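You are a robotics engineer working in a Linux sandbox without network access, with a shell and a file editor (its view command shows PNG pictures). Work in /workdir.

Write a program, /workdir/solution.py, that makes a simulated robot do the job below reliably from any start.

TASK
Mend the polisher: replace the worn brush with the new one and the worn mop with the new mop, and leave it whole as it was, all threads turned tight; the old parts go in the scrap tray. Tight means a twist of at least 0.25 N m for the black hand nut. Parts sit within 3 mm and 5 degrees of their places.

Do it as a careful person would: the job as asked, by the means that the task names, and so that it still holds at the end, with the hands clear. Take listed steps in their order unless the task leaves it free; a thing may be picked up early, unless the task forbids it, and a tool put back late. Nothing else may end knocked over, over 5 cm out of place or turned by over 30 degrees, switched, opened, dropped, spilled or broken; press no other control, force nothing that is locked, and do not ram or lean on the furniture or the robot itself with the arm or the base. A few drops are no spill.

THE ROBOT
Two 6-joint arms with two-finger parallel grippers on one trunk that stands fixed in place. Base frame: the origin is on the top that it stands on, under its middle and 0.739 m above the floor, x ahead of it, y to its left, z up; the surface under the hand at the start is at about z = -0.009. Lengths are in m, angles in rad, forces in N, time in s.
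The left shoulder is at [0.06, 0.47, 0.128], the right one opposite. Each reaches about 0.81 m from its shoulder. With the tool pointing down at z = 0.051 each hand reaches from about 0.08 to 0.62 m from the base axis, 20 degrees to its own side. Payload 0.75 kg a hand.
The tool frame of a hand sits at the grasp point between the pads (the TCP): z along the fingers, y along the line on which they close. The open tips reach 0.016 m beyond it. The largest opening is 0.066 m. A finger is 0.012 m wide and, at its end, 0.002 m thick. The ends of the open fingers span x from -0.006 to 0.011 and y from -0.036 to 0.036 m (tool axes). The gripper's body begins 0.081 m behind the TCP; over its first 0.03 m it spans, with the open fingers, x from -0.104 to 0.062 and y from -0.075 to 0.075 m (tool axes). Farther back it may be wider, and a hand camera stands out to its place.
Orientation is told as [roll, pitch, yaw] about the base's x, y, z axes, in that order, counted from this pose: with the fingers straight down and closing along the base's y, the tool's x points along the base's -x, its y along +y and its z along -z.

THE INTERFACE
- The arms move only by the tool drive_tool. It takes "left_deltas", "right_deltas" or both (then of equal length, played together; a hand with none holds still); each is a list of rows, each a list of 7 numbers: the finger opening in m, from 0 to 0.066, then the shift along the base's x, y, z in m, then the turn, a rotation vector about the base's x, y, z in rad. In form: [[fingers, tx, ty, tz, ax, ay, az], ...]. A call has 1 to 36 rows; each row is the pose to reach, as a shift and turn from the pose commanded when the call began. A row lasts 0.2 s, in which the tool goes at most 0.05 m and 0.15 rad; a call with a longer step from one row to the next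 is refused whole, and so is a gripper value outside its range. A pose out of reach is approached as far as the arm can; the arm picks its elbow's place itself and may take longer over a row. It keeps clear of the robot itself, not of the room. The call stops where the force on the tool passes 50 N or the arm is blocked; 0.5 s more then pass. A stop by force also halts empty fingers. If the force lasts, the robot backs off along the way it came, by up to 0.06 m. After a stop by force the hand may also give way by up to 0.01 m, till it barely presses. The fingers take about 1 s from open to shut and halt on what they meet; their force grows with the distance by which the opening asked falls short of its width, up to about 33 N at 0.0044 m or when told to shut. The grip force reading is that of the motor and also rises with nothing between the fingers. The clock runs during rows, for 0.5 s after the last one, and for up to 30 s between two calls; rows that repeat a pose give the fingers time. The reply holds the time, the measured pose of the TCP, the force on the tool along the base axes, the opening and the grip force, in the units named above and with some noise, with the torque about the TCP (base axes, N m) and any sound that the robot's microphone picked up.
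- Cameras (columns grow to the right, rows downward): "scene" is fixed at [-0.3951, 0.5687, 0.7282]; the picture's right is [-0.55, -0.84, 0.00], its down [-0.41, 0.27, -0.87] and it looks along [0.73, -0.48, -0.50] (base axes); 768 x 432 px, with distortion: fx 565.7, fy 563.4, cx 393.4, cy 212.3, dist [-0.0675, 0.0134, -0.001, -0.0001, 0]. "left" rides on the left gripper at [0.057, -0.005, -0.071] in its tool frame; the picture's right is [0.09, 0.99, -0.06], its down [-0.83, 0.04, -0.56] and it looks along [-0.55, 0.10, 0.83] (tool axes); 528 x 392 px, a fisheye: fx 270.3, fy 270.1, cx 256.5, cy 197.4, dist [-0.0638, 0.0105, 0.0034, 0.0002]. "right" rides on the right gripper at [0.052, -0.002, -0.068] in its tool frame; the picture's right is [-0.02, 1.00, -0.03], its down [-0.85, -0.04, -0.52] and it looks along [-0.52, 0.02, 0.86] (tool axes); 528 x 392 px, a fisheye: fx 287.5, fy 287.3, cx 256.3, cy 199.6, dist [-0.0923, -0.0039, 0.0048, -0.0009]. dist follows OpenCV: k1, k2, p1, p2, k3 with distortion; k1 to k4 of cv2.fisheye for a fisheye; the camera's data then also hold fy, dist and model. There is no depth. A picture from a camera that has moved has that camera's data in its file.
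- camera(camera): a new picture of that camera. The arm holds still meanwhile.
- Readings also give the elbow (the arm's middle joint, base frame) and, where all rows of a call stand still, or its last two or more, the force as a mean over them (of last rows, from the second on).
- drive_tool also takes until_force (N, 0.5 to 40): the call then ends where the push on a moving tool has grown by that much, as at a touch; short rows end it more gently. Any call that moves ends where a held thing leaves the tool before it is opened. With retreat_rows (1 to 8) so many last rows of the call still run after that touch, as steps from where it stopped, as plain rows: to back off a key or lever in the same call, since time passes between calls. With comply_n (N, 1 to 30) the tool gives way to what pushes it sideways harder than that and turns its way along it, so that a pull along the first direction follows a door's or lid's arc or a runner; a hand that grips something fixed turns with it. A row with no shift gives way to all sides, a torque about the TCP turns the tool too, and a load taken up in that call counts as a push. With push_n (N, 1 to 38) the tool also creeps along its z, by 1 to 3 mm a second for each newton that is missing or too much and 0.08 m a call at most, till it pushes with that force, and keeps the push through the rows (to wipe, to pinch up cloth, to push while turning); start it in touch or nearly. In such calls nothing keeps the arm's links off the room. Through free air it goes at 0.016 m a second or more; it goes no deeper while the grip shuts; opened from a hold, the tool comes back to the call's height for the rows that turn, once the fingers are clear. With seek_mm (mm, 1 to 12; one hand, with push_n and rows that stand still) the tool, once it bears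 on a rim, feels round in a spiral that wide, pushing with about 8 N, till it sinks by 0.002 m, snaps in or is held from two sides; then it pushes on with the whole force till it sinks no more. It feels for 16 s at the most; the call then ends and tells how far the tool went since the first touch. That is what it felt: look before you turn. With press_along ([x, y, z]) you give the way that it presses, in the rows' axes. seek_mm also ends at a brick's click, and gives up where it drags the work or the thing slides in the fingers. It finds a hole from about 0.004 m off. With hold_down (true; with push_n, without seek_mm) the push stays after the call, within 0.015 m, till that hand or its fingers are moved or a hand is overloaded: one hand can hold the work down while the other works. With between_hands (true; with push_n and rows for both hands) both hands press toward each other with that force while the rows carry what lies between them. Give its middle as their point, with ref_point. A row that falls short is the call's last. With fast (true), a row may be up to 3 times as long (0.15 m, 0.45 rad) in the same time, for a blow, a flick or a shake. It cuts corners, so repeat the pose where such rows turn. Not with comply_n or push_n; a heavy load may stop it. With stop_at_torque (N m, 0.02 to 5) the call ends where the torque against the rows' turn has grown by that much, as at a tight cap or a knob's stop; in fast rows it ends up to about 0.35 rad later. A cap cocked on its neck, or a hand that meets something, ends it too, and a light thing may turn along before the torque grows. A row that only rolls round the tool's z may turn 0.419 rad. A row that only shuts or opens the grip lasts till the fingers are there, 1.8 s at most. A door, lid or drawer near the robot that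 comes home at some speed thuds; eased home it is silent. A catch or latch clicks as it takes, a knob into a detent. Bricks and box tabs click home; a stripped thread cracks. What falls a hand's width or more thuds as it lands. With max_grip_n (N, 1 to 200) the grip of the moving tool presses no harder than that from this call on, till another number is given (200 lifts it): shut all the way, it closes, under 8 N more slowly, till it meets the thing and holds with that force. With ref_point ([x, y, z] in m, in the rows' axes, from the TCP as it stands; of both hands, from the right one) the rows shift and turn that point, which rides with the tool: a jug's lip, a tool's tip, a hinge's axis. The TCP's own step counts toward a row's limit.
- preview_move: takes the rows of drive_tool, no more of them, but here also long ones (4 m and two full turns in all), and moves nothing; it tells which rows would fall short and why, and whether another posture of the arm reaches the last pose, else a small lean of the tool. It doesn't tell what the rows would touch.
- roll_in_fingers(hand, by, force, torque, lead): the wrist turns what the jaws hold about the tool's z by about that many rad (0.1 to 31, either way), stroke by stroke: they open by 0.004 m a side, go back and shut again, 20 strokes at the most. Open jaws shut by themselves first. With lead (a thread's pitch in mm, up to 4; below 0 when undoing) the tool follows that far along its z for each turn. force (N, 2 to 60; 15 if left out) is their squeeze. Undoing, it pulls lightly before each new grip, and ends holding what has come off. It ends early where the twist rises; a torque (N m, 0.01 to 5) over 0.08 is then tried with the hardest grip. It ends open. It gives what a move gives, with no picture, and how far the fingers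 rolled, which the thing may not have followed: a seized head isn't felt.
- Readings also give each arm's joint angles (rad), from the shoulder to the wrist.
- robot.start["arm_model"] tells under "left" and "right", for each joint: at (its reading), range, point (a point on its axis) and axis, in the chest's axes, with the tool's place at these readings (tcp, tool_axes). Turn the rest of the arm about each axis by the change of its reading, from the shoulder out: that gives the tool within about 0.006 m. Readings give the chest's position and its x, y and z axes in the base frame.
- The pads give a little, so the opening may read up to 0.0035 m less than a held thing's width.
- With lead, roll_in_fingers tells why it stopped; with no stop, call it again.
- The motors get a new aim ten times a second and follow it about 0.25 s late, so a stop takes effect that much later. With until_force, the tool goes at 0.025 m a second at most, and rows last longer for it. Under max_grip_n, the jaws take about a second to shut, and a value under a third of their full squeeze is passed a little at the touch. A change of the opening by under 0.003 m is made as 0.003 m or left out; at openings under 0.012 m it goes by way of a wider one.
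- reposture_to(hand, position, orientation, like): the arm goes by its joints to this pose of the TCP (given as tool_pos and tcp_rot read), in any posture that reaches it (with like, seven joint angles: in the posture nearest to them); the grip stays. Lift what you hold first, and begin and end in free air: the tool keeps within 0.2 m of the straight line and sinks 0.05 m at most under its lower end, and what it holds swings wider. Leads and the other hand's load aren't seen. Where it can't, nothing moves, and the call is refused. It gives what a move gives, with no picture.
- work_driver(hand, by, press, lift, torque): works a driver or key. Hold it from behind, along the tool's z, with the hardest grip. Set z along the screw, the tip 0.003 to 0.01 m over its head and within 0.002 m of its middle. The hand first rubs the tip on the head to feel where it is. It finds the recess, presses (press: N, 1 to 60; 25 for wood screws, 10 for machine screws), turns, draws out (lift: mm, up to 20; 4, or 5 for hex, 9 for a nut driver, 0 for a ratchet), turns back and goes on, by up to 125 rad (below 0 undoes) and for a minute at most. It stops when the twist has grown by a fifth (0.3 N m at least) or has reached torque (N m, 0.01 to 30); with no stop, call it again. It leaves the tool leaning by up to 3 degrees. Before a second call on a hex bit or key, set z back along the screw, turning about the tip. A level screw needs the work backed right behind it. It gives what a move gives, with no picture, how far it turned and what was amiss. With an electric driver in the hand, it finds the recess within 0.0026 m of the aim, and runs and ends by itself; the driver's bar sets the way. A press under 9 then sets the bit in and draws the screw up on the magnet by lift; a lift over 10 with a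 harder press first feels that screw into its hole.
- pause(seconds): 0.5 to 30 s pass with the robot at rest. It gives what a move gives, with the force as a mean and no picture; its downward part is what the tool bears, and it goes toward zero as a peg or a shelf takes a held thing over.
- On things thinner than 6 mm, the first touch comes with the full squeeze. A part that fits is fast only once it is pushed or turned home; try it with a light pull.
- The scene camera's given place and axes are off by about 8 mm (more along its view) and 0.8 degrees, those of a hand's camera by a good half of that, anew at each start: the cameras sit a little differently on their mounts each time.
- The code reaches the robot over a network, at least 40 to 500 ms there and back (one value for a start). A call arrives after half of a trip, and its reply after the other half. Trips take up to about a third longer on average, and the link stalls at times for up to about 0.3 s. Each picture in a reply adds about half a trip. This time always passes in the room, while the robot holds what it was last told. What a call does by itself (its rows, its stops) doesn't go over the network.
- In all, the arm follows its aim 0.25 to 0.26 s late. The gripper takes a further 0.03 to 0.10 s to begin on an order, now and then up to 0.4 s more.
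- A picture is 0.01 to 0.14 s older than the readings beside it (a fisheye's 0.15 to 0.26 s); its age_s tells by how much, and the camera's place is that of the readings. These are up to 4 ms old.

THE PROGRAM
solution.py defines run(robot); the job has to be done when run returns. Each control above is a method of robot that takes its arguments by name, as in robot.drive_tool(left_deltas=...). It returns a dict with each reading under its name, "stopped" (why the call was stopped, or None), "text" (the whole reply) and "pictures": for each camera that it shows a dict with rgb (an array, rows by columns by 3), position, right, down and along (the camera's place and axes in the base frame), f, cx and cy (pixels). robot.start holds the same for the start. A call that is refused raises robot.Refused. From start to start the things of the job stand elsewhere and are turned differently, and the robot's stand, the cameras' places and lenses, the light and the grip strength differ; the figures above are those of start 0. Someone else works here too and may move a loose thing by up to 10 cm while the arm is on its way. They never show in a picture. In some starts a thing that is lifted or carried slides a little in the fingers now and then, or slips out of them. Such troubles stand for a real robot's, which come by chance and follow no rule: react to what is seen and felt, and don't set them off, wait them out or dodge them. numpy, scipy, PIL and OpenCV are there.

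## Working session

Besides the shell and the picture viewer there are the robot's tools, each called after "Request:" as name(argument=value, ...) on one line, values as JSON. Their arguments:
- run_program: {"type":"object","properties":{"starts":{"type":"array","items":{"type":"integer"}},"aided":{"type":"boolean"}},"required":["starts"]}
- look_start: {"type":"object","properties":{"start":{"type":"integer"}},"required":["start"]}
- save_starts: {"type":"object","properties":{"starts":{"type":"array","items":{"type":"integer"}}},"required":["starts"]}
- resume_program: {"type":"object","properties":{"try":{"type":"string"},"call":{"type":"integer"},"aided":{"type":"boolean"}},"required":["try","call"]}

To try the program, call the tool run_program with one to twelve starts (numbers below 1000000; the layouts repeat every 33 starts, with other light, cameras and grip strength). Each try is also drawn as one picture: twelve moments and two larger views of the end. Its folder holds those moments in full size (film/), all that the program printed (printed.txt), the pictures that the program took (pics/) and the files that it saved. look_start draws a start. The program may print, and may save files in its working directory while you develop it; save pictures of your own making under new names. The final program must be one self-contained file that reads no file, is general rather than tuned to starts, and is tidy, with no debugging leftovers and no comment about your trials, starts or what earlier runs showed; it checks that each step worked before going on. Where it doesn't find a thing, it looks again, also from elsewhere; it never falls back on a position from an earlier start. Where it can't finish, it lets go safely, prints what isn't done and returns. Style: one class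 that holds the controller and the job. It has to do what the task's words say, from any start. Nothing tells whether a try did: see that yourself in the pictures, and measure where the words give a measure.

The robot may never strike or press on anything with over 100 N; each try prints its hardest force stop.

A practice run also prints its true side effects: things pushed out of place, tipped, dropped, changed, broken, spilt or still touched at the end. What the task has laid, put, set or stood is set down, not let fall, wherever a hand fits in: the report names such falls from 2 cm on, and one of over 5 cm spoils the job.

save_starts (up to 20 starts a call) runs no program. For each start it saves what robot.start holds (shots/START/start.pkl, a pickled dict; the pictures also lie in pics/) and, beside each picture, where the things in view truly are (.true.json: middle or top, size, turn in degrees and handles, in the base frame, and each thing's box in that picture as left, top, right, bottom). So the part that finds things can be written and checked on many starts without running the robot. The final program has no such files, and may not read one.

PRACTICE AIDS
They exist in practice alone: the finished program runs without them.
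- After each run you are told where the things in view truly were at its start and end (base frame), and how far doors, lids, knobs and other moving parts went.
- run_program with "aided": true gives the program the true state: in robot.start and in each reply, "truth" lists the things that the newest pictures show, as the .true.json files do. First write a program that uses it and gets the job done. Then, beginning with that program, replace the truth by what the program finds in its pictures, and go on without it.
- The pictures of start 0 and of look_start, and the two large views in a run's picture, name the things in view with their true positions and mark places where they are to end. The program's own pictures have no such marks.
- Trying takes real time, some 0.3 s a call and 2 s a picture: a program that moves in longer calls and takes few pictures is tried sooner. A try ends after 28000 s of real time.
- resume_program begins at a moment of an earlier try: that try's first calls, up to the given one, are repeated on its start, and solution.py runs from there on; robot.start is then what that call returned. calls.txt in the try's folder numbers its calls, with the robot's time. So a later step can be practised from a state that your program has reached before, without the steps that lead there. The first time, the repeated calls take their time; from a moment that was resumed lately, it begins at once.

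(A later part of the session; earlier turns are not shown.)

Request:
run_program(starts=[213,214,215,216,217,218,219,220,221,222,223,224])

```text
start 213: the program ran to its end; ended at 1357 s after 888 calls; force stops 0; side effects: none; picture: runs/035_start213/film.png
truly, at the start (base frame, m): black disc brush middle [0.335, 0.007, 0.104], turned -97.0 degrees; new brush middle [0.196, 0.148, 0.025], turned -17.0 degrees; new mop middle [0.144, 0.274, 0.022], turned 86.0 degrees; steel flange middle [0.335, 0.007, 0.187], turned -97.0 degrees; black hand nut middle [0.335, 0.007, 0.203], turned 4.0 degrees; worn brush middle [0.335, 0.007, 0.136], turned -97.0 degrees; worn mop middle [0.335, 0.007, 0.167], turned -97.0 degrees; scrap top [0.353, -0.309, 0.012], turned 97.0 degrees; scrap tray middle [0.353, -0.309, 0.022], turned 97.0 degrees; polisher leaflet middle [0.545, 0.312, 0.133], turned -82.0 degrees
truly, at the end (base frame, m): black disc brush middle [0.334, 0.007, 0.104], turned -97.0 degrees; new brush middle [0.334, 0.007, 0.136], turned -37.0 degrees; new mop middle [0.334, 0.007, 0.167], turned 68.0 degrees; steel flange middle [0.334, 0.006, 0.187], turned -98.0 degrees; black hand nut middle [0.334, 0.006, 0.202], turned -45.0 degrees; worn brush middle [0.298, -0.311, 0.029], turned -112.0 degrees; worn mop middle [0.403, -0.31, 0.027], turned -132.0 degrees; scrap top [0.352, -0.309, 0.012], turned 97.0 degrees; scrap tray middle [0.352, -0.309, 0.022], turned 97.0 degrees; polisher leaflet middle [0.545, 0.312, 0.133], turned -82.0 degrees
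The hand nut is tightened with 0.52 N m.
The polisher is mended.

start 214: the program ran to its end; ended at 1144 s after 833 calls; force stops 0; side effects: none; picture: runs/035_start214/film.png
truly, at the start (base frame, m): black disc brush middle [0.319, -0.024, 0.094], turned -88.0 degrees; new brush middle [0.247, 0.107, 0.015], turned 71.0 degrees; new mop middle [0.324, 0.425, 0.005], turned 5.0 degrees; steel flange middle [0.319, -0.024, 0.177], turned -88.0 degrees; black hand nut middle [0.319, -0.024, 0.193], turned -108.0 degrees; worn brush middle [0.319, -0.024, 0.126], turned -88.0 degrees; worn mop middle [0.319, -0.024, 0.157], turned -88.0 degrees; scrap top [0.336, -0.325, 0.003], turned 95.0 degrees; shoe polisher middle [0.319, -0.024, 0.098], turned -88.0 degrees; polisher work board middle [0.31, -0.034, -0.005], turned -85.0 degrees; polisher leaflet middle [0.552, 0.315, 0.123], turned -86.0 degrees; scrap tray middle [0.336, -0.325, 0.014], turned 95.0 degrees
truly, at the end (base frame, m): black disc brush middle [0.323, -0.029, 0.094], turned -93.0 degrees; new brush middle [0.323, -0.029, 0.126], turned 32.0 degrees; new mop middle [0.323, -0.029, 0.156], turned -99.0 degrees; steel flange middle [0.323, -0.029, 0.177], turned -105.0 degrees; black hand nut middle [0.323, -0.029, 0.191], turned -156.0 degrees; worn brush middle [0.292, -0.333, 0.02], turned -119.0 degrees; worn mop middle [0.391, -0.318, 0.018], turned -131.0 degrees; scrap top [0.336, -0.324, 0.003], turned 95.0 degrees; scrap tray middle [0.336, -0.324, 0.014], turned 95.0 degrees; polisher leaflet middle [0.552, 0.315, 0.123], turned -86.0 degrees; shoe polisher middle [0.323, -0.029, 0.098], turned -93.0 degrees
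Trouble: the worn mop slipped out of the fingers.
The hand nut is tightened with 0.52 N m.
The polisher is mended.

start 215: the program ran to its end; ended at 1378 s after 907 calls; force stops 0; side effects: none; picture: runs/035_start215/film.png
truly, at the start (base frame, m): black disc brush middle [0.339, 0.018, 0.107], turned -66.0 degrees; new brush middle [0.288, 0.148, 0.024], turned 78.0 degrees; new mop middle [0.201, 0.33, 0.022], turned -18.0 degrees; steel flange middle [0.339, 0.018, 0.196], turned -66.0 degrees; black hand nut middle [0.339, 0.018, 0.212], turned -66.0 degrees; worn brush middle [0.339, 0.018, 0.142], turned -66.0 degrees; worn mop middle [0.339, 0.018, 0.175], turned -66.0 degrees; scrap top [0.351, -0.31, 0.01], turned 95.0 degrees; scrap tray middle [0.351, -0.31, 0.02], turned 95.0 degrees; shoe polisher middle [0.339, 0.018, 0.112], turned -66.0 degrees; polisher leaflet middle [0.552, 0.314, 0.13], turned -85.0 degrees; polisher work board middle [0.324, -0.002, 0.002], turned -85.0 degrees
truly, at the end (base frame, m): black disc brush middle [0.339, 0.018, 0.107], turned -65.0 degrees; new brush middle [0.339, 0.018, 0.142], turned 26.0 degrees; new mop middle [0.34, 0.017, 0.174], turned -78.0 degrees; steel flange middle [0.339, 0.018, 0.196], turned 26.0 degrees; black hand nut middle [0.339, 0.018, 0.212], turned 16.0 degrees; worn brush middle [0.297, -0.307, 0.028], turned -63.0 degrees; worn mop middle [0.402, -0.308, 0.026], turned -95.0 degrees; scrap top [0.351, -0.31, 0.01], turned 95.0 degrees; scrap tray middle [0.351, -0.31, 0.02], turned 95.0 degrees; polisher leaflet middle [0.552, 0.314, 0.13], turned -85.0 degrees; shoe polisher middle [0.339, 0.018, 0.112], turned -66.0 degrees
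The hand nut is tightened with 0.53 N m.
The polisher is mended.

start 216: the program ran to its end; ended at 1257 s after 914 calls; force stops 0; side effects: none; picture: runs/035_start216/film.png
truly, at the start (base frame, m): black disc brush middle [0.345, -0.021, 0.101], turned -85.0 degrees; new brush middle [0.253, 0.156, 0.025], turned 35.0 degrees; new mop middle [0.398, 0.336, 0.023], turned -168.0 degrees; steel flange middle [0.345, -0.021, 0.181], turned -85.0 degrees; black hand nut middle [0.345, -0.021, 0.197], turned -160.0 degrees; worn brush middle [0.345, -0.021, 0.132], turned -85.0 degrees; worn mop middle [0.345, -0.021, 0.161], turned -85.0 degrees; scrap top [0.357, -0.333, 0.012], turned 97.0 degrees; shoe polisher middle [0.345, -0.021, 0.105], turned -85.0 degrees; polisher work board middle [0.335, -0.021, 0.004], turned -85.0 degrees; scrap tray middle [0.357, -0.333, 0.022], turned 97.0 degrees
truly, at the end (base frame, m): black disc brush middle [0.345, -0.021, 0.101], turned -85.0 degrees; new brush middle [0.345, -0.021, 0.132], turned -12.0 degrees; new mop middle [0.345, -0.021, 0.161], turned 112.0 degrees; steel flange middle [0.345, -0.021, 0.181], turned -92.0 degrees; black hand nut middle [0.345, -0.021, 0.196], turned -141.0 degrees; worn brush middle [0.299, -0.336, 0.028], turned -115.0 degrees; worn mop middle [0.402, -0.329, 0.026], turned -121.0 degrees; scrap top [0.357, -0.333, 0.012], turned 97.0 degrees; scrap tray middle [0.357, -0.333, 0.022], turned 97.0 degrees; polisher leaflet middle [0.571, 0.348, 0.133], turned -84.0 degrees; shoe polisher middle [0.345, -0.021, 0.105], turned -85.0 degrees
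The hand nut is tightened with 0.53 N m.
The polisher is mended.

start 217: the program ran to its end; ended at 1062 s after 752 calls; force stops 0; side effects: none; picture: runs/035_start217/film.png
truly, at the start (base frame, m): black disc brush middle [0.374, -0.039, 0.099], turned -78.0 degrees; new brush middle [0.326, 0.146, 0.021], turned -169.0 degrees; new mop middle [0.169, 0.26, 0.014], turned 150.0 degrees; steel flange middle [0.374, -0.039, 0.182], turned -78.0 degrees; black hand nut middle [0.374, -0.039, 0.198], turned 145.0 degrees; worn brush middle [0.374, -0.039, 0.131], turned -78.0 degrees; worn mop middle [0.374, -0.039, 0.162], turned -78.0 degrees; scrap top [0.386, -0.323, 0.009], turned 100.0 degrees; shoe polisher middle [0.374, -0.039, 0.103], turned -78.0 degrees; polisher work board middle [0.356, -0.033, 0.0], turned -84.0 degrees; scrap tray middle [0.386, -0.323, 0.02], turned 100.0 degrees; polisher leaflet middle [0.594, 0.274, 0.129], turned -84.0 degrees
truly, at the end (base frame, m): black disc brush middle [0.374, -0.039, 0.099], turned -78.0 degrees; new brush middle [0.374, -0.039, 0.131], turned 129.0 degrees; new mop middle [0.374, -0.04, 0.161], turned 108.0 degrees; steel flange middle [0.374, -0.039, 0.182], turned -79.0 degrees; black hand nut middle [0.374, -0.039, 0.197], turned -33.0 degrees; worn brush middle [0.353, -0.322, 0.025], turned -100.0 degrees; worn mop middle [0.442, -0.32, 0.023], turned -105.0 degrees; scrap top [0.386, -0.323, 0.009], turned 100.0 degrees; scrap tray middle [0.386, -0.323, 0.02], turned 100.0 degrees; polisher leaflet middle [0.594, 0.274, 0.129], turned -84.0 degrees; shoe polisher middle [0.374, -0.039, 0.103], turned -78.0 degrees
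The hand nut is tightened with 0.47 N m.
The polisher is mended.

start 218: the program ran to its end; ended at 1136 s after 814 calls; force stops 0; side effects: none; picture: runs/035_start218/film.png
truly, at the start (base frame, m): black disc brush middle [0.342, -0.009, 0.098], turned -85.0 degrees; new brush middle [0.296, 0.192, 0.018], turned 20.0 degrees; new mop middle [0.214, 0.346, 0.016], turned -26.0 degrees; steel flange middle [0.342, -0.009, 0.182], turned -85.0 degrees; black hand nut middle [0.342, -0.009, 0.197], turned -85.0 degrees; worn brush middle [0.342, -0.009, 0.131], turned -85.0 degrees; worn mop middle [0.342, -0.009, 0.162], turned -85.0 degrees; scrap top [0.301, -0.313, 0.006], turned -84.0 degrees; scrap tray middle [0.301, -0.313, 0.017], turned -84.0 degrees; shoe polisher middle [0.342, -0.009, 0.102], turned -85.0 degrees; polisher leaflet middle [0.594, 0.213, 0.126], turned -91.0 degrees; polisher work board middle [0.325, -0.029, -0.002], turned -92.0 degrees
truly, at the end (base frame, m): black disc brush middle [0.343, -0.009, 0.098], turned -85.0 degrees; new brush middle [0.343, -0.009, 0.131], turned -40.0 degrees; new mop middle [0.343, -0.009, 0.161], turned -88.0 degrees; steel flange middle [0.342, -0.009, 0.182], turned -92.0 degrees; black hand nut middle [0.342, -0.009, 0.197], turned -7.0 degrees; worn brush middle [0.262, -0.307, 0.023], turned -48.0 degrees; worn mop middle [0.359, -0.311, 0.021], turned -116.0 degrees; scrap top [0.302, -0.313, 0.006], turned -84.0 degrees; scrap tray middle [0.302, -0.313, 0.017], turned -84.0 degrees; polisher leaflet middle [0.594, 0.213, 0.126], turned -91.0 degrees
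The hand nut is tightened with 0.55 N m.
The polisher is mended.

start 219: the program ran to its end; ended at 1125 s after 775 calls; force stops 0; side effects: none; picture: runs/035_start219/film.png
truly, at the start (base frame, m): black disc brush middle [0.326, -0.015, 0.099], turned -88.0 degrees; new brush middle [0.328, 0.17, 0.016], turned -74.0 degrees; new mop middle [0.382, 0.433, 0.006], turned 105.0 degrees; steel flange middle [0.326, -0.015, 0.185], turned -88.0 degrees; black hand nut middle [0.326, -0.015, 0.201], turned -88.0 degrees; worn brush middle [0.326, -0.015, 0.133], turned -88.0 degrees; worn mop middle [0.326, -0.015, 0.165], turned -88.0 degrees; scrap top [0.346, -0.318, 0.003], turned 93.0 degrees; scrap tray middle [0.346, -0.318, 0.013], turned 93.0 degrees; shoe polisher middle [0.326, -0.015, 0.103], turned -88.0 degrees; polisher work board middle [0.336, -0.028, -0.005], turned -88.0 degrees
truly, at the end (base frame, m): black disc brush middle [0.326, -0.016, 0.098], turned -88.0 degrees; new brush middle [0.326, -0.016, 0.132], turned -127.0 degrees; new mop middle [0.326, -0.016, 0.164], turned 10.0 degrees; steel flange middle [0.325, -0.016, 0.185], turned -90.0 degrees; black hand nut middle [0.325, -0.016, 0.201], turned -165.0 degrees; worn brush middle [0.313, -0.331, 0.02], turned -126.0 degrees; worn mop middle [0.395, -0.32, 0.018], turned -124.0 degrees; scrap top [0.346, -0.318, 0.003], turned 93.0 degrees; scrap tray middle [0.346, -0.318, 0.013], turned 93.0 degrees; polisher leaflet middle [0.576, 0.303, 0.123], turned -88.0 degrees
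The hand nut is tightened with 0.53 N m.
The polisher is mended.

start 220: the program ran to its end; ended at 1188 s after 865 calls; force stops 0; side effects: none; picture: runs/035_start220/film.png
truly, at the start (base frame, m): black disc brush middle [0.337, -0.038, 0.101], turned -99.0 degrees; new brush middle [0.236, 0.143, 0.019], turned -165.0 degrees; new mop middle [0.252, 0.279, 0.017], turned 114.0 degrees; steel flange middle [0.337, -0.038, 0.189], turned -99.0 degrees; black hand nut middle [0.337, -0.038, 0.204], turned -99.0 degrees; worn brush middle [0.337, -0.038, 0.136], turned -99.0 degrees; worn mop middle [0.337, -0.038, 0.168], turned -99.0 degrees; scrap top [0.302, -0.333, 0.006], turned 88.0 degrees; shoe polisher middle [0.337, -0.038, 0.106], turned -99.0 degrees; polisher work board middle [0.315, -0.029, -0.002], turned -92.0 degrees; scrap tray middle [0.302, -0.333, 0.016], turned 88.0 degrees; polisher leaflet middle [0.585, 0.279, 0.126], turned -94.0 degrees
truly, at the end (base frame, m): black disc brush middle [0.336, -0.038, 0.101], turned -99.0 degrees; new brush middle [0.336, -0.038, 0.136], turned 169.0 degrees; new mop middle [0.336, -0.038, 0.167], turned 71.0 degrees; steel flange middle [0.336, -0.038, 0.189], turned -101.0 degrees; black hand nut middle [0.336, -0.038, 0.204], turned -48.0 degrees; worn brush middle [0.257, -0.327, 0.023], turned -80.0 degrees; worn mop middle [0.358, -0.327, 0.021], turned -134.0 degrees; scrap top [0.302, -0.333, 0.006], turned 88.0 degrees; scrap tray middle [0.302, -0.333, 0.016], turned 88.0 degrees; polisher leaflet middle [0.585, 0.279, 0.126], turned -94.0 degrees; shoe polisher middle [0.336, -0.038, 0.106], turned -99.0 degrees
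The hand nut is tightened with 0.56 N m.
The polisher is mended.

start 221: the program ran to its end; ended at 1337 s after 987 calls; force stops 0; side effects: none; picture: runs/035_start221/film.png
truly, at the start (base frame, m): black disc brush middle [0.345, 0.011, 0.095], turned -94.0 degrees; new brush middle [0.251, 0.239, 0.016], turned -43.0 degrees; new mop middle [0.383, 0.46, 0.006], turned -118.0 degrees; steel flange middle [0.345, 0.011, 0.178], turned -94.0 degrees; black hand nut middle [0.345, 0.011, 0.193], turned -94.0 degrees; worn brush middle [0.345, 0.011, 0.127], turned -94.0 degrees; worn mop middle [0.345, 0.011, 0.158], turned -94.0 degrees; scrap top [0.376, -0.261, 0.004], turned 101.0 degrees; shoe polisher middle [0.345, 0.011, 0.099], turned -94.0 degrees; scrap tray middle [0.376, -0.261, 0.014], turned 101.0 degrees; polisher work board middle [0.35, 0.018, -0.005], turned -86.0 degrees; polisher leaflet middle [0.593, 0.355, 0.124], turned -88.0 degrees
truly, at the end (base frame, m): black disc brush middle [0.345, 0.008, 0.095], turned -98.0 degrees; new brush middle [0.345, 0.008, 0.127], turned -96.0 degrees; new mop middle [0.345, 0.008, 0.158], turned 139.0 degrees; steel flange middle [0.345, 0.008, 0.178], turned -99.0 degrees; black hand nut middle [0.345, 0.008, 0.193], turned -72.0 degrees; worn brush middle [0.331, -0.27, 0.02], turned -121.0 degrees; worn mop middle [0.433, -0.257, 0.018], turned -126.0 degrees; scrap top [0.376, -0.261, 0.004], turned 101.0 degrees; scrap tray middle [0.376, -0.261, 0.014], turned 101.0 degrees; polisher leaflet middle [0.593, 0.355, 0.124], turned -88.0 degrees; shoe polisher middle [0.345, 0.008, 0.099], turned -96.0 degrees
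The hand nut is tightened with 0.54 N m.
The polisher is mended.

start 222: the program ran to its end; ended at 1218 s after 828 calls; force stops 0; side effects: none; picture: runs/035_start222/film.png
truly, at the start (base frame, m): black disc brush middle [0.355, -0.037, 0.105], turned -93.0 degrees; new brush middle [0.272, 0.183, 0.024], turned -105.0 degrees; new mop middle [0.342, 0.44, 0.013], turned -114.0 degrees; steel flange middle [0.355, -0.037, 0.191], turned -93.0 degrees; black hand nut middle [0.355, -0.037, 0.206], turned 8.0 degrees; worn brush middle [0.355, -0.037, 0.138], turned -93.0 degrees; worn mop middle [0.355, -0.037, 0.17], turned -93.0 degrees; scrap top [0.327, -0.317, 0.011], turned 88.0 degrees; scrap tray middle [0.327, -0.317, 0.021], turned 88.0 degrees
truly, at the end (base frame, m): black disc brush middle [0.354, -0.038, 0.105], turned -93.0 degrees; new brush middle [0.354, -0.038, 0.138], turned -147.0 degrees; new mop middle [0.354, -0.038, 0.169], turned 144.0 degrees; steel flange middle [0.354, -0.038, 0.191], turned -103.0 degrees; black hand nut middle [0.354, -0.038, 0.206], turned -126.0 degrees; worn brush middle [0.276, -0.312, 0.028], turned -79.0 degrees; worn mop middle [0.38, -0.322, 0.026], turned -126.0 degrees; scrap top [0.327, -0.318, 0.011], turned 88.0 degrees; scrap tray middle [0.327, -0.318, 0.021], turned 88.0 degrees; polisher leaflet middle [0.602, 0.234, 0.131], turned -93.0 degrees; shoe polisher middle [0.354, -0.038, 0.109], turned -93.0 degrees
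The hand nut is tightened with 0.53 N m.
The polisher is mended.

start 223: the program ran to its end; ended at 1008 s after 775 calls; force stops 0; side effects: none; picture: runs/035_start223/film.png
truly, at the start (base frame, m): black disc brush middle [0.339, -0.034, 0.098], turned -87.0 degrees; new brush middle [0.354, 0.133, 0.018], turned -66.0 degrees; new mop middle [0.229, 0.262, 0.016], turned -75.0 degrees; steel flange middle [0.339, -0.034, 0.183], turned -87.0 degrees; black hand nut middle [0.339, -0.034, 0.2], turned 29.0 degrees; worn brush middle [0.339, -0.034, 0.131], turned -87.0 degrees; worn mop middle [0.339, -0.034, 0.162], turned -87.0 degrees; scrap top [0.336, -0.324, 0.006], turned 91.0 degrees; shoe polisher middle [0.339, -0.034, 0.102], turned -87.0 degrees; polisher work board middle [0.329, -0.025, -0.003], turned -89.0 degrees; scrap tray middle [0.336, -0.324, 0.016], turned 91.0 degrees; polisher leaflet middle [0.578, 0.253, 0.126], turned -90.0 degrees
truly, at the end (base frame, m): black disc brush middle [0.339, -0.036, 0.098], turned -88.0 degrees; new brush middle [0.339, -0.036, 0.131], turned -128.0 degrees; new mop middle [0.338, -0.036, 0.162], turned -134.0 degrees; steel flange middle [0.338, -0.036, 0.183], turned -89.0 degrees; black hand nut middle [0.339, -0.036, 0.198], turned -89.0 degrees; worn brush middle [0.282, -0.328, 0.022], turned -97.0 degrees; worn mop middle [0.389, -0.324, 0.02], turned -121.0 degrees; scrap top [0.336, -0.324, 0.006], turned 91.0 degrees; scrap tray middle [0.336, -0.324, 0.016], turned 91.0 degrees; polisher leaflet middle [0.578, 0.253, 0.126], turned -90.0 degrees; shoe polisher middle [0.339, -0.036, 0.102], turned -87.0 degrees
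The hand nut is tightened with 0.55 N m.
The polisher is mended.

start 224: the program ran to its end; ended at 1109 s after 731 calls; force stops 0; side effects: none; picture: runs/035_start224/film.png
truly, at the start (base frame, m): black disc brush middle [0.338, -0.068, 0.098], turned -95.0 degrees; new brush middle [0.277, 0.132, 0.018], turned 26.0 degrees; new mop middle [0.397, 0.4, 0.008], turned 77.0 degrees; steel flange middle [0.338, -0.068, 0.183], turned -95.0 degrees; black hand nut middle [0.338, -0.068, 0.201], turned 127.0 degrees; worn brush middle [0.338, -0.068, 0.131], turned -95.0 degrees; worn mop middle [0.338, -0.068, 0.163], turned -95.0 degrees; scrap top [0.307, -0.35, 0.006], turned 87.0 degrees; shoe polisher middle [0.338, -0.068, 0.102], turned -95.0 degrees; polisher work board middle [0.322, -0.054, -0.003], turned -93.0 degrees; scrap tray middle [0.307, -0.35, 0.017], turned 87.0 degrees; polisher leaflet middle [0.594, 0.285, 0.126], turned -93.0 degrees
truly, at the end (base frame, m): black disc brush middle [0.34, -0.073, 0.098], turned -99.0 degrees; new brush middle [0.34, -0.073, 0.131], turned -33.0 degrees; new mop middle [0.34, -0.073, 0.162], turned -19.0 degrees; steel flange middle [0.34, -0.073, 0.183], turned -104.0 degrees; black hand nut middle [0.34, -0.073, 0.198], turned -53.0 degrees; worn brush middle [0.254, -0.342, 0.023], turned -123.0 degrees; worn mop middle [0.362, -0.352, 0.021], turned -131.0 degrees; scrap top [0.308, -0.351, 0.006], turned 87.0 degrees; scrap tray middle [0.308, -0.351, 0.017], turned 87.0 degrees; polisher leaflet middle [0.594, 0.285, 0.126], turned -93.0 degrees; shoe polisher middle [0.34, -0.073, 0.102], turned -99.0 degrees; polisher work board middle [0.322, -0.055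, -0.003], turned -93.0 degrees
The hand nut is tightened with 0.55 N m.
The polisher is mended.
```

Request:
run_program(starts=[225,226,227,228,229,230,231,232,233,500017,731946,918273])

```text
start 225: the program ran to its end; ended at 1288 s after 786 calls; force stops 0; side effects: none; picture: runs/036_start225/film.png
truly, at the start (base frame, m): black disc brush middle [0.303, -0.014, 0.108], turned -101.0 degrees; new brush middle [0.242, 0.165, 0.024], turned 56.0 degrees; new mop middle [0.297, 0.4, 0.017], turned -111.0 degrees; steel flange middle [0.303, -0.014, 0.198], turned -101.0 degrees; black hand nut middle [0.303, -0.014, 0.214], turned -101.0 degrees; worn brush middle [0.303, -0.014, 0.143], turned -101.0 degrees; worn mop middle [0.303, -0.014, 0.176], turned -101.0 degrees; scrap top [0.273, -0.309, 0.01], turned 88.0 degrees; scrap tray middle [0.273, -0.309, 0.02], turned 88.0 degrees; polisher leaflet middle [0.555, 0.283, 0.131], turned -91.0 degrees
truly, at the end (base frame, m): black disc brush middle [0.303, -0.014, 0.108], turned -101.0 degrees; new brush middle [0.303, -0.015, 0.143], turned 20.0 degrees; new mop middle [0.303, -0.014, 0.176], turned 153.0 degrees; steel flange middle [0.303, -0.014, 0.198], turned -97.0 degrees; black hand nut middle [0.303, -0.015, 0.214], turned -99.0 degrees; worn brush middle [0.226, -0.311, 0.028], turned -13.0 degrees; worn mop middle [0.331, -0.309, 0.026], turned -131.0 degrees; scrap top [0.273, -0.309, 0.01], turned 88.0 degrees; scrap tray middle [0.273, -0.309, 0.02], turned 88.0 degrees; polisher leaflet middle [0.555, 0.283, 0.131], turned -91.0 degrees; shoe polisher middle [0.303, -0.015, 0.113], turned -101.0 degrees
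The hand nut is tightened with 0.56 N m.
The polisher is mended.

start 226: the program ran to its end; ended at 1393 s after 808 calls; force stops 0; side effects: none; picture: runs/036_start226/film.png
truly, at the start (base frame, m): black disc brush middle [0.305, -0.037, 0.095], turned -87.0 degrees; new brush middle [0.188, 0.149, 0.019], turned -159.0 degrees; new mop middle [0.198, 0.275, 0.017], turned -54.0 degrees; steel flange middle [0.305, -0.037, 0.176], turned -87.0 degrees; black hand nut middle [0.305, -0.037, 0.191], turned 87.0 degrees; worn brush middle [0.305, -0.037, 0.127], turned -87.0 degrees; worn mop middle [0.305, -0.037, 0.156], turned -87.0 degrees; scrap top [0.311, -0.327, 0.007], turned 93.0 degrees; shoe polisher middle [0.305, -0.037, 0.099], turned -87.0 degrees; polisher work board middle [0.296, -0.037, -0.001], turned -87.0 degrees; polisher leaflet middle [0.538, 0.326, 0.127], turned -88.0 degrees; scrap tray middle [0.311, -0.327, 0.017], turned 93.0 degrees
truly, at the end (base frame, m): black disc brush middle [0.309, -0.043, 0.095], turned -93.0 degrees; new brush middle [0.309, -0.043, 0.127], turned 173.0 degrees; new mop middle [0.309, -0.043, 0.156], turned -91.0 degrees; steel flange middle [0.309, -0.043, 0.176], turned -102.0 degrees; black hand nut middle [0.309, -0.043, 0.191], turned -85.0 degrees; worn brush middle [0.26, -0.34, 0.023], turned -22.0 degrees; worn mop middle [0.365, -0.326, 0.021], turned -124.0 degrees; scrap top [0.311, -0.327, 0.007], turned 93.0 degrees; scrap tray middle [0.311, -0.327, 0.017], turned 93.0 degrees; polisher leaflet middle [0.538, 0.326, 0.127], turned -88.0 degrees; shoe polisher middle [0.309, -0.043, 0.099], turned -92.0 degrees
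The hand nut is tightened with 0.52 N m.
The polisher is mended.

start 227: the program ran to its end; ended at 1453 s after 1115 calls; force stops 0; side effects: none; picture: runs/036_start227/film.png
truly, at the start (base frame, m): black disc brush middle [0.348, 0.009, 0.092], turned -88.0 degrees; new brush middle [0.262, 0.152, 0.016], turned 143.0 degrees; new mop middle [0.235, 0.305, 0.014], turned 9.0 degrees; steel flange middle [0.348, 0.009, 0.173], turned -88.0 degrees; black hand nut middle [0.348, 0.009, 0.188], turned 3.0 degrees; worn brush middle [0.348, 0.009, 0.124], turned -88.0 degrees; worn mop middle [0.348, 0.009, 0.153], turned -88.0 degrees; scrap top [0.342, -0.273, 0.004], turned 95.0 degrees; shoe polisher middle [0.348, 0.009, 0.096], turned -88.0 degrees; polisher work board middle [0.338, 0.009, -0.004], turned -88.0 degrees; scrap tray middle [0.342, -0.273, 0.014], turned 95.0 degrees; polisher leaflet middle [0.582, 0.334, 0.124], turned -89.0 degrees
truly, at the end (base frame, m): black disc brush middle [0.348, 0.009, 0.092], turned -89.0 degrees; new brush middle [0.348, 0.01, 0.124], turned 91.0 degrees; new mop middle [0.348, 0.01, 0.153], turned -64.0 degrees; steel flange middle [0.348, 0.009, 0.173], turned -132.0 degrees; black hand nut middle [0.348, 0.009, 0.187], turned -32.0 degrees; worn brush middle [0.306, -0.277, 0.02], turned -105.0 degrees; worn mop middle [0.408, -0.271, 0.018], turned -116.0 degrees; scrap top [0.342, -0.273, 0.004], turned 95.0 degrees; scrap tray middle [0.342, -0.273, 0.014], turned 95.0 degrees; polisher leaflet middle [0.582, 0.334, 0.124], turned -89.0 degrees
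The hand nut is tightened with 0.48 N m.
The polisher is mended.

start 228: the program ran to its end; ended at 1063 s after 780 calls; force stops 0; side effects: none; picture: runs/036_start228/film.png
truly, at the start (base frame, m): black disc brush middle [0.332, -0.008, 0.094], turned -89.0 degrees; new brush middle [0.291, 0.187, 0.017], turned -123.0 degrees; new mop middle [0.242, 0.44, 0.007], turned 11.0 degrees; steel flange middle [0.332, -0.008, 0.176], turned -89.0 degrees; black hand nut middle [0.332, -0.008, 0.191], turned -80.0 degrees; worn brush middle [0.332, -0.008, 0.126], turned -89.0 degrees; worn mop middle [0.332, -0.008, 0.156], turned -89.0 degrees; scrap top [0.333, -0.302, 0.006], turned 97.0 degrees; shoe polisher middle [0.332, -0.008, 0.098], turned -89.0 degrees; scrap tray middle [0.333, -0.302, 0.017], turned 97.0 degrees; polisher work board middle [0.322, -0.008, -0.003], turned -89.0 degrees; polisher leaflet middle [0.569, 0.299, 0.125], turned -89.0 degrees
truly, at the end (base frame, m): black disc brush middle [0.332, -0.008, 0.094], turned -89.0 degrees; new brush middle [0.332, -0.008, 0.126], turned -175.0 degrees; new mop middle [0.331, -0.008, 0.155], turned -84.0 degrees; steel flange middle [0.331, -0.008, 0.175], turned -90.0 degrees; black hand nut middle [0.331, -0.008, 0.19], turned -125.0 degrees; worn brush middle [0.283, -0.304, 0.022], turned -86.0 degrees; worn mop middle [0.384, -0.291, 0.02], turned -120.0 degrees; scrap top [0.333, -0.302, 0.006], turned 97.0 degrees; scrap tray middle [0.333, -0.302, 0.016], turned 97.0 degrees; polisher leaflet middle [0.569, 0.299, 0.125], turned -89.0 degrees
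The hand nut is tightened with 0.53 N m.
The polisher is mended.

start 229: the program ran to its end; ended at 1291 s after 775 calls; force stops 0; side effects: none; picture: runs/036_start229/film.png
truly, at the start (base frame, m): black disc brush middle [0.309, -0.035, 0.097], turned -92.0 degrees; new brush middle [0.167, 0.271, 0.018], turned 158.0 degrees; new mop middle [0.273, 0.424, 0.008], turned 21.0 degrees; steel flange middle [0.309, -0.035, 0.18], turned -92.0 degrees; black hand nut middle [0.309, -0.035, 0.197], turned -19.0 degrees; worn brush middle [0.309, -0.035, 0.13], turned -92.0 degrees; worn mop middle [0.309, -0.035, 0.16], turned -92.0 degrees; scrap top [0.324, -0.317, 0.006], turned -85.0 degrees; scrap tray middle [0.324, -0.317, 0.016], turned -85.0 degrees; shoe polisher middle [0.309, -0.035, 0.101], turned -92.0 degrees; polisher work board middle [0.29, -0.027, -0.002], turned -85.0 degrees; polisher leaflet middle [0.518, 0.33, 0.126], turned -87.0 degrees
truly, at the end (base frame, m): black disc brush middle [0.308, -0.036, 0.097], turned -92.0 degrees; new brush middle [0.309, -0.036, 0.13], turned 125.0 degrees; new mop middle [0.308, -0.036, 0.16], turned -60.0 degrees; steel flange middle [0.309, -0.036, 0.18], turned -99.0 degrees; black hand nut middle [0.308, -0.036, 0.195], turned -83.0 degrees; worn brush middle [0.29, -0.302, 0.022], turned -121.0 degrees; worn mop middle [0.373, -0.311, 0.02], turned -129.0 degrees; scrap top [0.328, -0.296, 0.006], turned -83.0 degrees; scrap tray middle [0.328, -0.296, 0.016], turned -83.0 degrees; polisher leaflet middle [0.518, 0.33, 0.126], turned -87.0 degrees; shoe polisher middle [0.308, -0.036, 0.101], turned -92.0 degrees
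The hand nut is tightened with 0.57 N m.
The polisher is mended.

start 230: the program ran to its end; ended at 1231 s after 931 calls; force stops 0; side effects: none; picture: runs/036_start230/film.png
truly, at the start (base frame, m): black disc brush middle [0.344, -0.013, 0.108], turned -91.0 degrees; new brush middle [0.363, 0.13, 0.026], turned 62.0 degrees; new mop middle [0.435, 0.402, 0.015], turned 133.0 degrees; steel flange middle [0.344, -0.012, 0.196], turned -91.0 degrees; black hand nut middle [0.344, -0.013, 0.214], turned -70.0 degrees; worn brush middle [0.344, -0.013, 0.142], turned -91.0 degrees; worn mop middle [0.344, -0.013, 0.175], turned -91.0 degrees; scrap top [0.293, -0.322, 0.013], turned 85.0 degrees; scrap tray middle [0.293, -0.322, 0.022], turned 85.0 degrees; shoe polisher middle [0.344, -0.013, 0.113], turned -91.0 degrees; polisher work board middle [0.319, -0.028, 0.004], turned -95.0 degrees
truly, at the end (base frame, m): black disc brush middle [0.344, -0.014, 0.108], turned -96.0 degrees; new brush middle [0.344, -0.014, 0.142], turned -10.0 degrees; new mop middle [0.344, -0.014, 0.174], turned 35.0 degrees; steel flange middle [0.344, -0.014, 0.196], turned -101.0 degrees; black hand nut middle [0.344, -0.014, 0.211], turned -18.0 degrees; worn brush middle [0.242, -0.317, 0.03], turned -47.0 degrees; worn mop middle [0.345, -0.328, 0.028], turned -125.0 degrees; scrap top [0.292, -0.323, 0.013], turned 85.0 degrees; scrap tray middle [0.292, -0.323, 0.022], turned 85.0 degrees; polisher leaflet middle [0.607, 0.272, 0.133], turned -98.0 degrees; shoe polisher middle [0.344, -0.014, 0.113], turned -92.0 degrees
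The hand nut is tightened with 0.52 N m.
The polisher is mended.

start 231: the program ran to its end; ended at 1159 s after 812 calls; force stops 0; side effects: none; picture: runs/036_start231/film.png
truly, at the start (base frame, m): black disc brush middle [0.338, 0.01, 0.101], turned -84.0 degrees; new brush middle [0.255, 0.159, 0.018], turned 169.0 degrees; new mop middle [0.221, 0.411, 0.01], turned -98.0 degrees; steel flange middle [0.338, 0.01, 0.19], turned -84.0 degrees; black hand nut middle [0.338, 0.01, 0.206], turned 2.0 degrees; worn brush middle [0.338, 0.01, 0.136], turned -84.0 degrees; worn mop middle [0.338, 0.01, 0.169], turned -84.0 degrees; scrap top [0.364, -0.294, 0.004], turned 99.0 degrees; shoe polisher middle [0.338, 0.01, 0.106], turned -84.0 degrees; scrap tray middle [0.364, -0.294, 0.015], turned 99.0 degrees; polisher work board middle [0.333, 0.002, -0.004], turned -84.0 degrees; polisher leaflet middle [0.559, 0.319, 0.124], turned -86.0 degrees
truly, at the end (base frame, m): black disc brush middle [0.337, 0.01, 0.101], turned -84.0 degrees; new brush middle [0.337, 0.009, 0.136], turned 128.0 degrees; new mop middle [0.338, 0.01, 0.168], turned -179.0 degrees; steel flange middle [0.337, 0.009, 0.19], turned -88.0 degrees; black hand nut middle [0.337, 0.009, 0.206], turned -13.0 degrees; worn brush middle [0.319, -0.293, 0.022], turned -112.0 degrees; worn mop middle [0.422, -0.288, 0.02], turned -117.0 degrees; scrap top [0.365, -0.294, 0.004], turned 99.0 degrees; scrap tray middle [0.365, -0.294, 0.015], turned 99.0 degrees; polisher leaflet middle [0.559, 0.319, 0.124], turned -86.0 degrees
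Trouble: the new brush slipped out of the fingers.
The hand nut is tightened with 0.54 N m.
The polisher is mended.

start 232: the program ran to its end; ended at 1101 s after 785 calls; force stops 0; side effects: none; picture: runs/036_start232/film.png
truly, at the start (base frame, m): black disc brush middle [0.375, -0.036, 0.099], turned -91.0 degrees; new brush middle [0.292, 0.317, 0.022], turned 133.0 degrees; new mop middle [0.218, 0.175, 0.015], turned 38.0 degrees; steel flange middle [0.375, -0.036, 0.181], turned -91.0 degrees; black hand nut middle [0.375, -0.036, 0.196], turned -91.0 degrees; worn brush middle [0.375, -0.036, 0.131], turned -91.0 degrees; worn mop middle [0.375, -0.036, 0.161], turned -91.0 degrees; scrap top [0.338, -0.331, 0.01], turned 86.0 degrees; shoe polisher middle [0.375, -0.036, 0.103], turned -91.0 degrees; polisher work board middle [0.355, -0.017, 0.002], turned -94.0 degrees; scrap tray middle [0.338, -0.331, 0.021], turned 86.0 degrees
truly, at the end (base frame, m): black disc brush middle [0.375, -0.038, 0.099], turned -93.0 degrees; new brush middle [0.376, -0.038, 0.131], turned 47.0 degrees; new mop middle [0.375, -0.037, 0.161], turned -7.0 degrees; steel flange middle [0.375, -0.038, 0.181], turned -95.0 degrees; black hand nut middle [0.375, -0.038, 0.196], turned -102.0 degrees; worn brush middle [0.284, -0.328, 0.026], turned -87.0 degrees; worn mop middle [0.387, -0.336, 0.025], turned -123.0 degrees; scrap top [0.338, -0.331, 0.01], turned 86.0 degrees; scrap tray middle [0.338, -0.331, 0.021], turned 86.0 degrees; polisher leaflet middle [0.637, 0.282, 0.13], turned -96.0 degrees; shoe polisher middle [0.375, -0.038, 0.103], turned -92.0 degrees
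The hand nut is tightened with 0.48 N m.
The polisher is mended.

start 233: the program ran to its end; ended at 1000 s after 770 calls; force stops 0; side effects: none; picture: runs/036_start233/film.png
truly, at the start (base frame, m): black disc brush middle [0.353, -0.103, 0.092], turned -95.0 degrees; new brush middle [0.358, 0.103, 0.016], turned -99.0 degrees; new mop middle [0.233, 0.201, 0.01], turned 104.0 degrees; steel flange middle [0.353, -0.103, 0.173], turned -95.0 degrees; black hand nut middle [0.353, -0.103, 0.19], turned -85.0 degrees; worn brush middle [0.353, -0.103, 0.124], turned -95.0 degrees; worn mop middle [0.353, -0.103, 0.153], turned -95.0 degrees; scrap top [0.312, -0.375, 0.004], turned 94.0 degrees; shoe polisher middle [0.353, -0.103, 0.096], turned -95.0 degrees; polisher work board middle [0.344, -0.102, -0.005], turned -95.0 degrees; scrap tray middle [0.312, -0.375, 0.013], turned 94.0 degrees
truly, at the end (base frame, m): black disc brush middle [0.355, -0.105, 0.092], turned -97.0 degrees; new brush middle [0.355, -0.105, 0.124], turned -152.0 degrees; new mop middle [0.355, -0.105, 0.153], turned 48.0 degrees; steel flange middle [0.355, -0.104, 0.173], turned -109.0 degrees; black hand nut middle [0.355, -0.105, 0.188], turned -140.0 degrees; worn brush middle [0.262, -0.376, 0.02], turned -32.0 degrees; worn mop middle [0.361, -0.373, 0.018], turned -130.0 degrees; scrap top [0.312, -0.375, 0.004], turned 94.0 degrees; scrap tray middle [0.312, -0.375, 0.013], turned 94.0 degrees; shoe polisher middle [0.355, -0.105, 0.096], turned -97.0 degrees; polisher work board middle [0.344, -0.102, -0.005], turned -95.0 degrees; polisher leaflet middle [0.639, 0.195, 0.123], turned -96.0 degrees
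The hand nut is tightened with 0.55 N m.
The polisher is mended.

start 500017: the program ran to its end; ended at 1030 s after 774 calls; force stops 0; side effects: none; picture: runs/036_start500017/film.png
truly, at the start (base frame, m): black disc brush middle [0.375, -0.036, 0.099], turned -91.0 degrees; new brush middle [0.292, 0.317, 0.022], turned 133.0 degrees; new mop middle [0.218, 0.175, 0.015], turned 38.0 degrees; steel flange middle [0.375, -0.036, 0.181], turned -91.0 degrees; black hand nut middle [0.375, -0.036, 0.196], turned -91.0 degrees; worn brush middle [0.375, -0.036, 0.131], turned -91.0 degrees; worn mop middle [0.375, -0.036, 0.161], turned -91.0 degrees; scrap top [0.338, -0.331, 0.01], turned 86.0 degrees; scrap tray middle [0.338, -0.331, 0.021], turned 86.0 degrees
truly, at the end (base frame, m): black disc brush middle [0.375, -0.036, 0.099], turned -92.0 degrees; new brush middle [0.375, -0.037, 0.131], turned 52.0 degrees; new mop middle [0.375, -0.037, 0.161], turned -3.0 degrees; steel flange middle [0.375, -0.037, 0.181], turned -92.0 degrees; black hand nut middle [0.375, -0.037, 0.196], turned -56.0 degrees; worn brush middle [0.295, -0.335, 0.026], turned -100.0 degrees; worn mop middle [0.392, -0.329, 0.025], turned -126.0 degrees; scrap top [0.338, -0.329, 0.01], turned 86.0 degrees; scrap tray middle [0.338, -0.329, 0.021], turned 86.0 degrees; polisher leaflet middle [0.637, 0.282, 0.13], turned -96.0 degrees; shoe polisher middle [0.375, -0.037, 0.103], turned -92.0 degrees
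The hand nut is tightened with 0.54 N m.
The polisher is mended.

start 731946: the program ran to its end; ended at 1439 s after 865 calls; force stops 0; side effects: none; picture: runs/036_start731946/film.png
truly, at the start (base frame, m): black disc brush middle [0.317, -0.058, 0.096], turned -91.0 degrees; new brush middle [0.27, 0.15, 0.016], turned 8.0 degrees; new mop middle [0.285, 0.412, 0.006], turned -17.0 degrees; steel flange middle [0.317, -0.058, 0.18], turned -91.0 degrees; black hand nut middle [0.317, -0.058, 0.195], turned 66.0 degrees; worn brush middle [0.317, -0.058, 0.129], turned -91.0 degrees; worn mop middle [0.317, -0.058, 0.16], turned -91.0 degrees; scrap top [0.316, -0.313, 0.004], turned 89.0 degrees; shoe polisher middle [0.317, -0.058, 0.1], turned -91.0 degrees; polisher work board middle [0.304, -0.038, -0.004], turned -90.0 degrees; scrap tray middle [0.316, -0.313, 0.015], turned 89.0 degrees
truly, at the end (base frame, m): black disc brush middle [0.316, -0.06, 0.096], turned -92.0 degrees; new brush middle [0.317, -0.06, 0.129], turned -10.0 degrees; new mop middle [0.317, -0.059, 0.159], turned -98.0 degrees; steel flange middle [0.316, -0.06, 0.18], turned -102.0 degrees; black hand nut middle [0.316, -0.06, 0.195], turned -141.0 degrees; worn brush middle [0.268, -0.313, 0.021], turned -120.0 degrees; worn mop middle [0.367, -0.314, 0.019], turned -123.0 degrees; scrap top [0.316, -0.314, 0.004], turned 89.0 degrees; scrap tray middle [0.316, -0.314, 0.015], turned 89.0 degrees; polisher leaflet middle [0.566, 0.221, 0.124], turned -91.0 degrees; shoe polisher middle [0.316, -0.06, 0.1], turned -92.0 degrees
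The hand nut is tightened with 0.53 N m.
The polisher is mended.

start 918273: the program ran to its end; ended at 1435 s after 1059 calls; force stops 0; side effects: none; picture: runs/036_start918273/film.png
truly, at the start (base frame, m): black disc brush middle [0.335, 0.007, 0.104], turned -97.0 degrees; new brush middle [0.196, 0.148, 0.025], turned -17.0 degrees; new mop middle [0.144, 0.274, 0.022], turned 86.0 degrees; steel flange middle [0.335, 0.007, 0.187], turned -97.0 degrees; black hand nut middle [0.335, 0.007, 0.203], turned 4.0 degrees; worn brush middle [0.335, 0.007, 0.136], turned -97.0 degrees; worn mop middle [0.335, 0.007, 0.167], turned -97.0 degrees; scrap top [0.353, -0.309, 0.012], turned 97.0 degrees; scrap tray middle [0.353, -0.309, 0.022], turned 97.0 degrees; polisher leaflet middle [0.545, 0.312, 0.133], turned -82.0 degrees
truly, at the end (base frame, m): black disc brush middle [0.335, 0.007, 0.104], turned -98.0 degrees; new brush middle [0.335, 0.007, 0.136], turned -40.0 degrees; new mop middle [0.335, 0.007, 0.166], turned 62.0 degrees; steel flange middle [0.335, 0.006, 0.187], turned -98.0 degrees; black hand nut middle [0.335, 0.006, 0.202], turned -32.0 degrees; worn brush middle [0.306, -0.317, 0.029], turned -112.0 degrees; worn mop middle [0.407, -0.304, 0.027], turned -132.0 degrees; scrap top [0.353, -0.308, 0.012], turned 97.0 degrees; scrap tray middle [0.353, -0.308, 0.022], turned 97.0 degrees; polisher leaflet middle [0.545, 0.312, 0.133], turned -82.0 degrees
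Trouble: the new mop slipped out of the fingers.
The hand nut is tightened with 0.55 N m.
The polisher is mended.
```

```bash
cd /workdir && cmp solution.py runs/036_start918273/solution.py && cmp solution.py runs/035_start213/solution.py && echo identical; grep -nE '#D|truth|imwrite|open\(|pickle|self\.(note|show|check)\(' solution.py; grep -nE '^\s*#|^import|^from|^class |print\(' solution.py; cat runs/03[56]_*/printed.txt | sort | uniq -c
```

```text
identical
7:from dataclasses import dataclass
8:from itertools import cycle
9:from types import SimpleNamespace
11:import cv2
12:import numpy as np
13:from scipy.spatial.transform import Rotation
54:class Shape:
452:class PolisherMender:
474:    # Readings and motion
667:    # Seeing
926:    # Handling parts
1136:    # The nut
1257:    # The job
1305:        print(f"The hand nut is tightened with {twist:.2f} N m.")
1334:                print(f"Trouble: {trouble}.")
1352:        print("Not done: " + "; ".join(undone) + "." if undone else "The polisher is mended.")
      1 The hand nut is tightened with 0.47 N m.
      2 The hand nut is tightened with 0.48 N m.
      4 The hand nut is tightened with 0.52 N m.
      6 The hand nut is tightened with 0.53 N m.
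      3 The hand nut is tightened with 0.54 N m.
      5 The hand nut is tightened with 0.55 N m.
      2 The hand nut is tightened with 0.56 N m.
      1 The hand nut is tightened with 0.57 N m.
     24 The polisher is mended.
      1 Trouble: the new brush slipped out of the fingers.
      1 Trouble: the new mop slipped out of the fingers.
      1 Trouble: the worn mop slipped out of the fingers.
```

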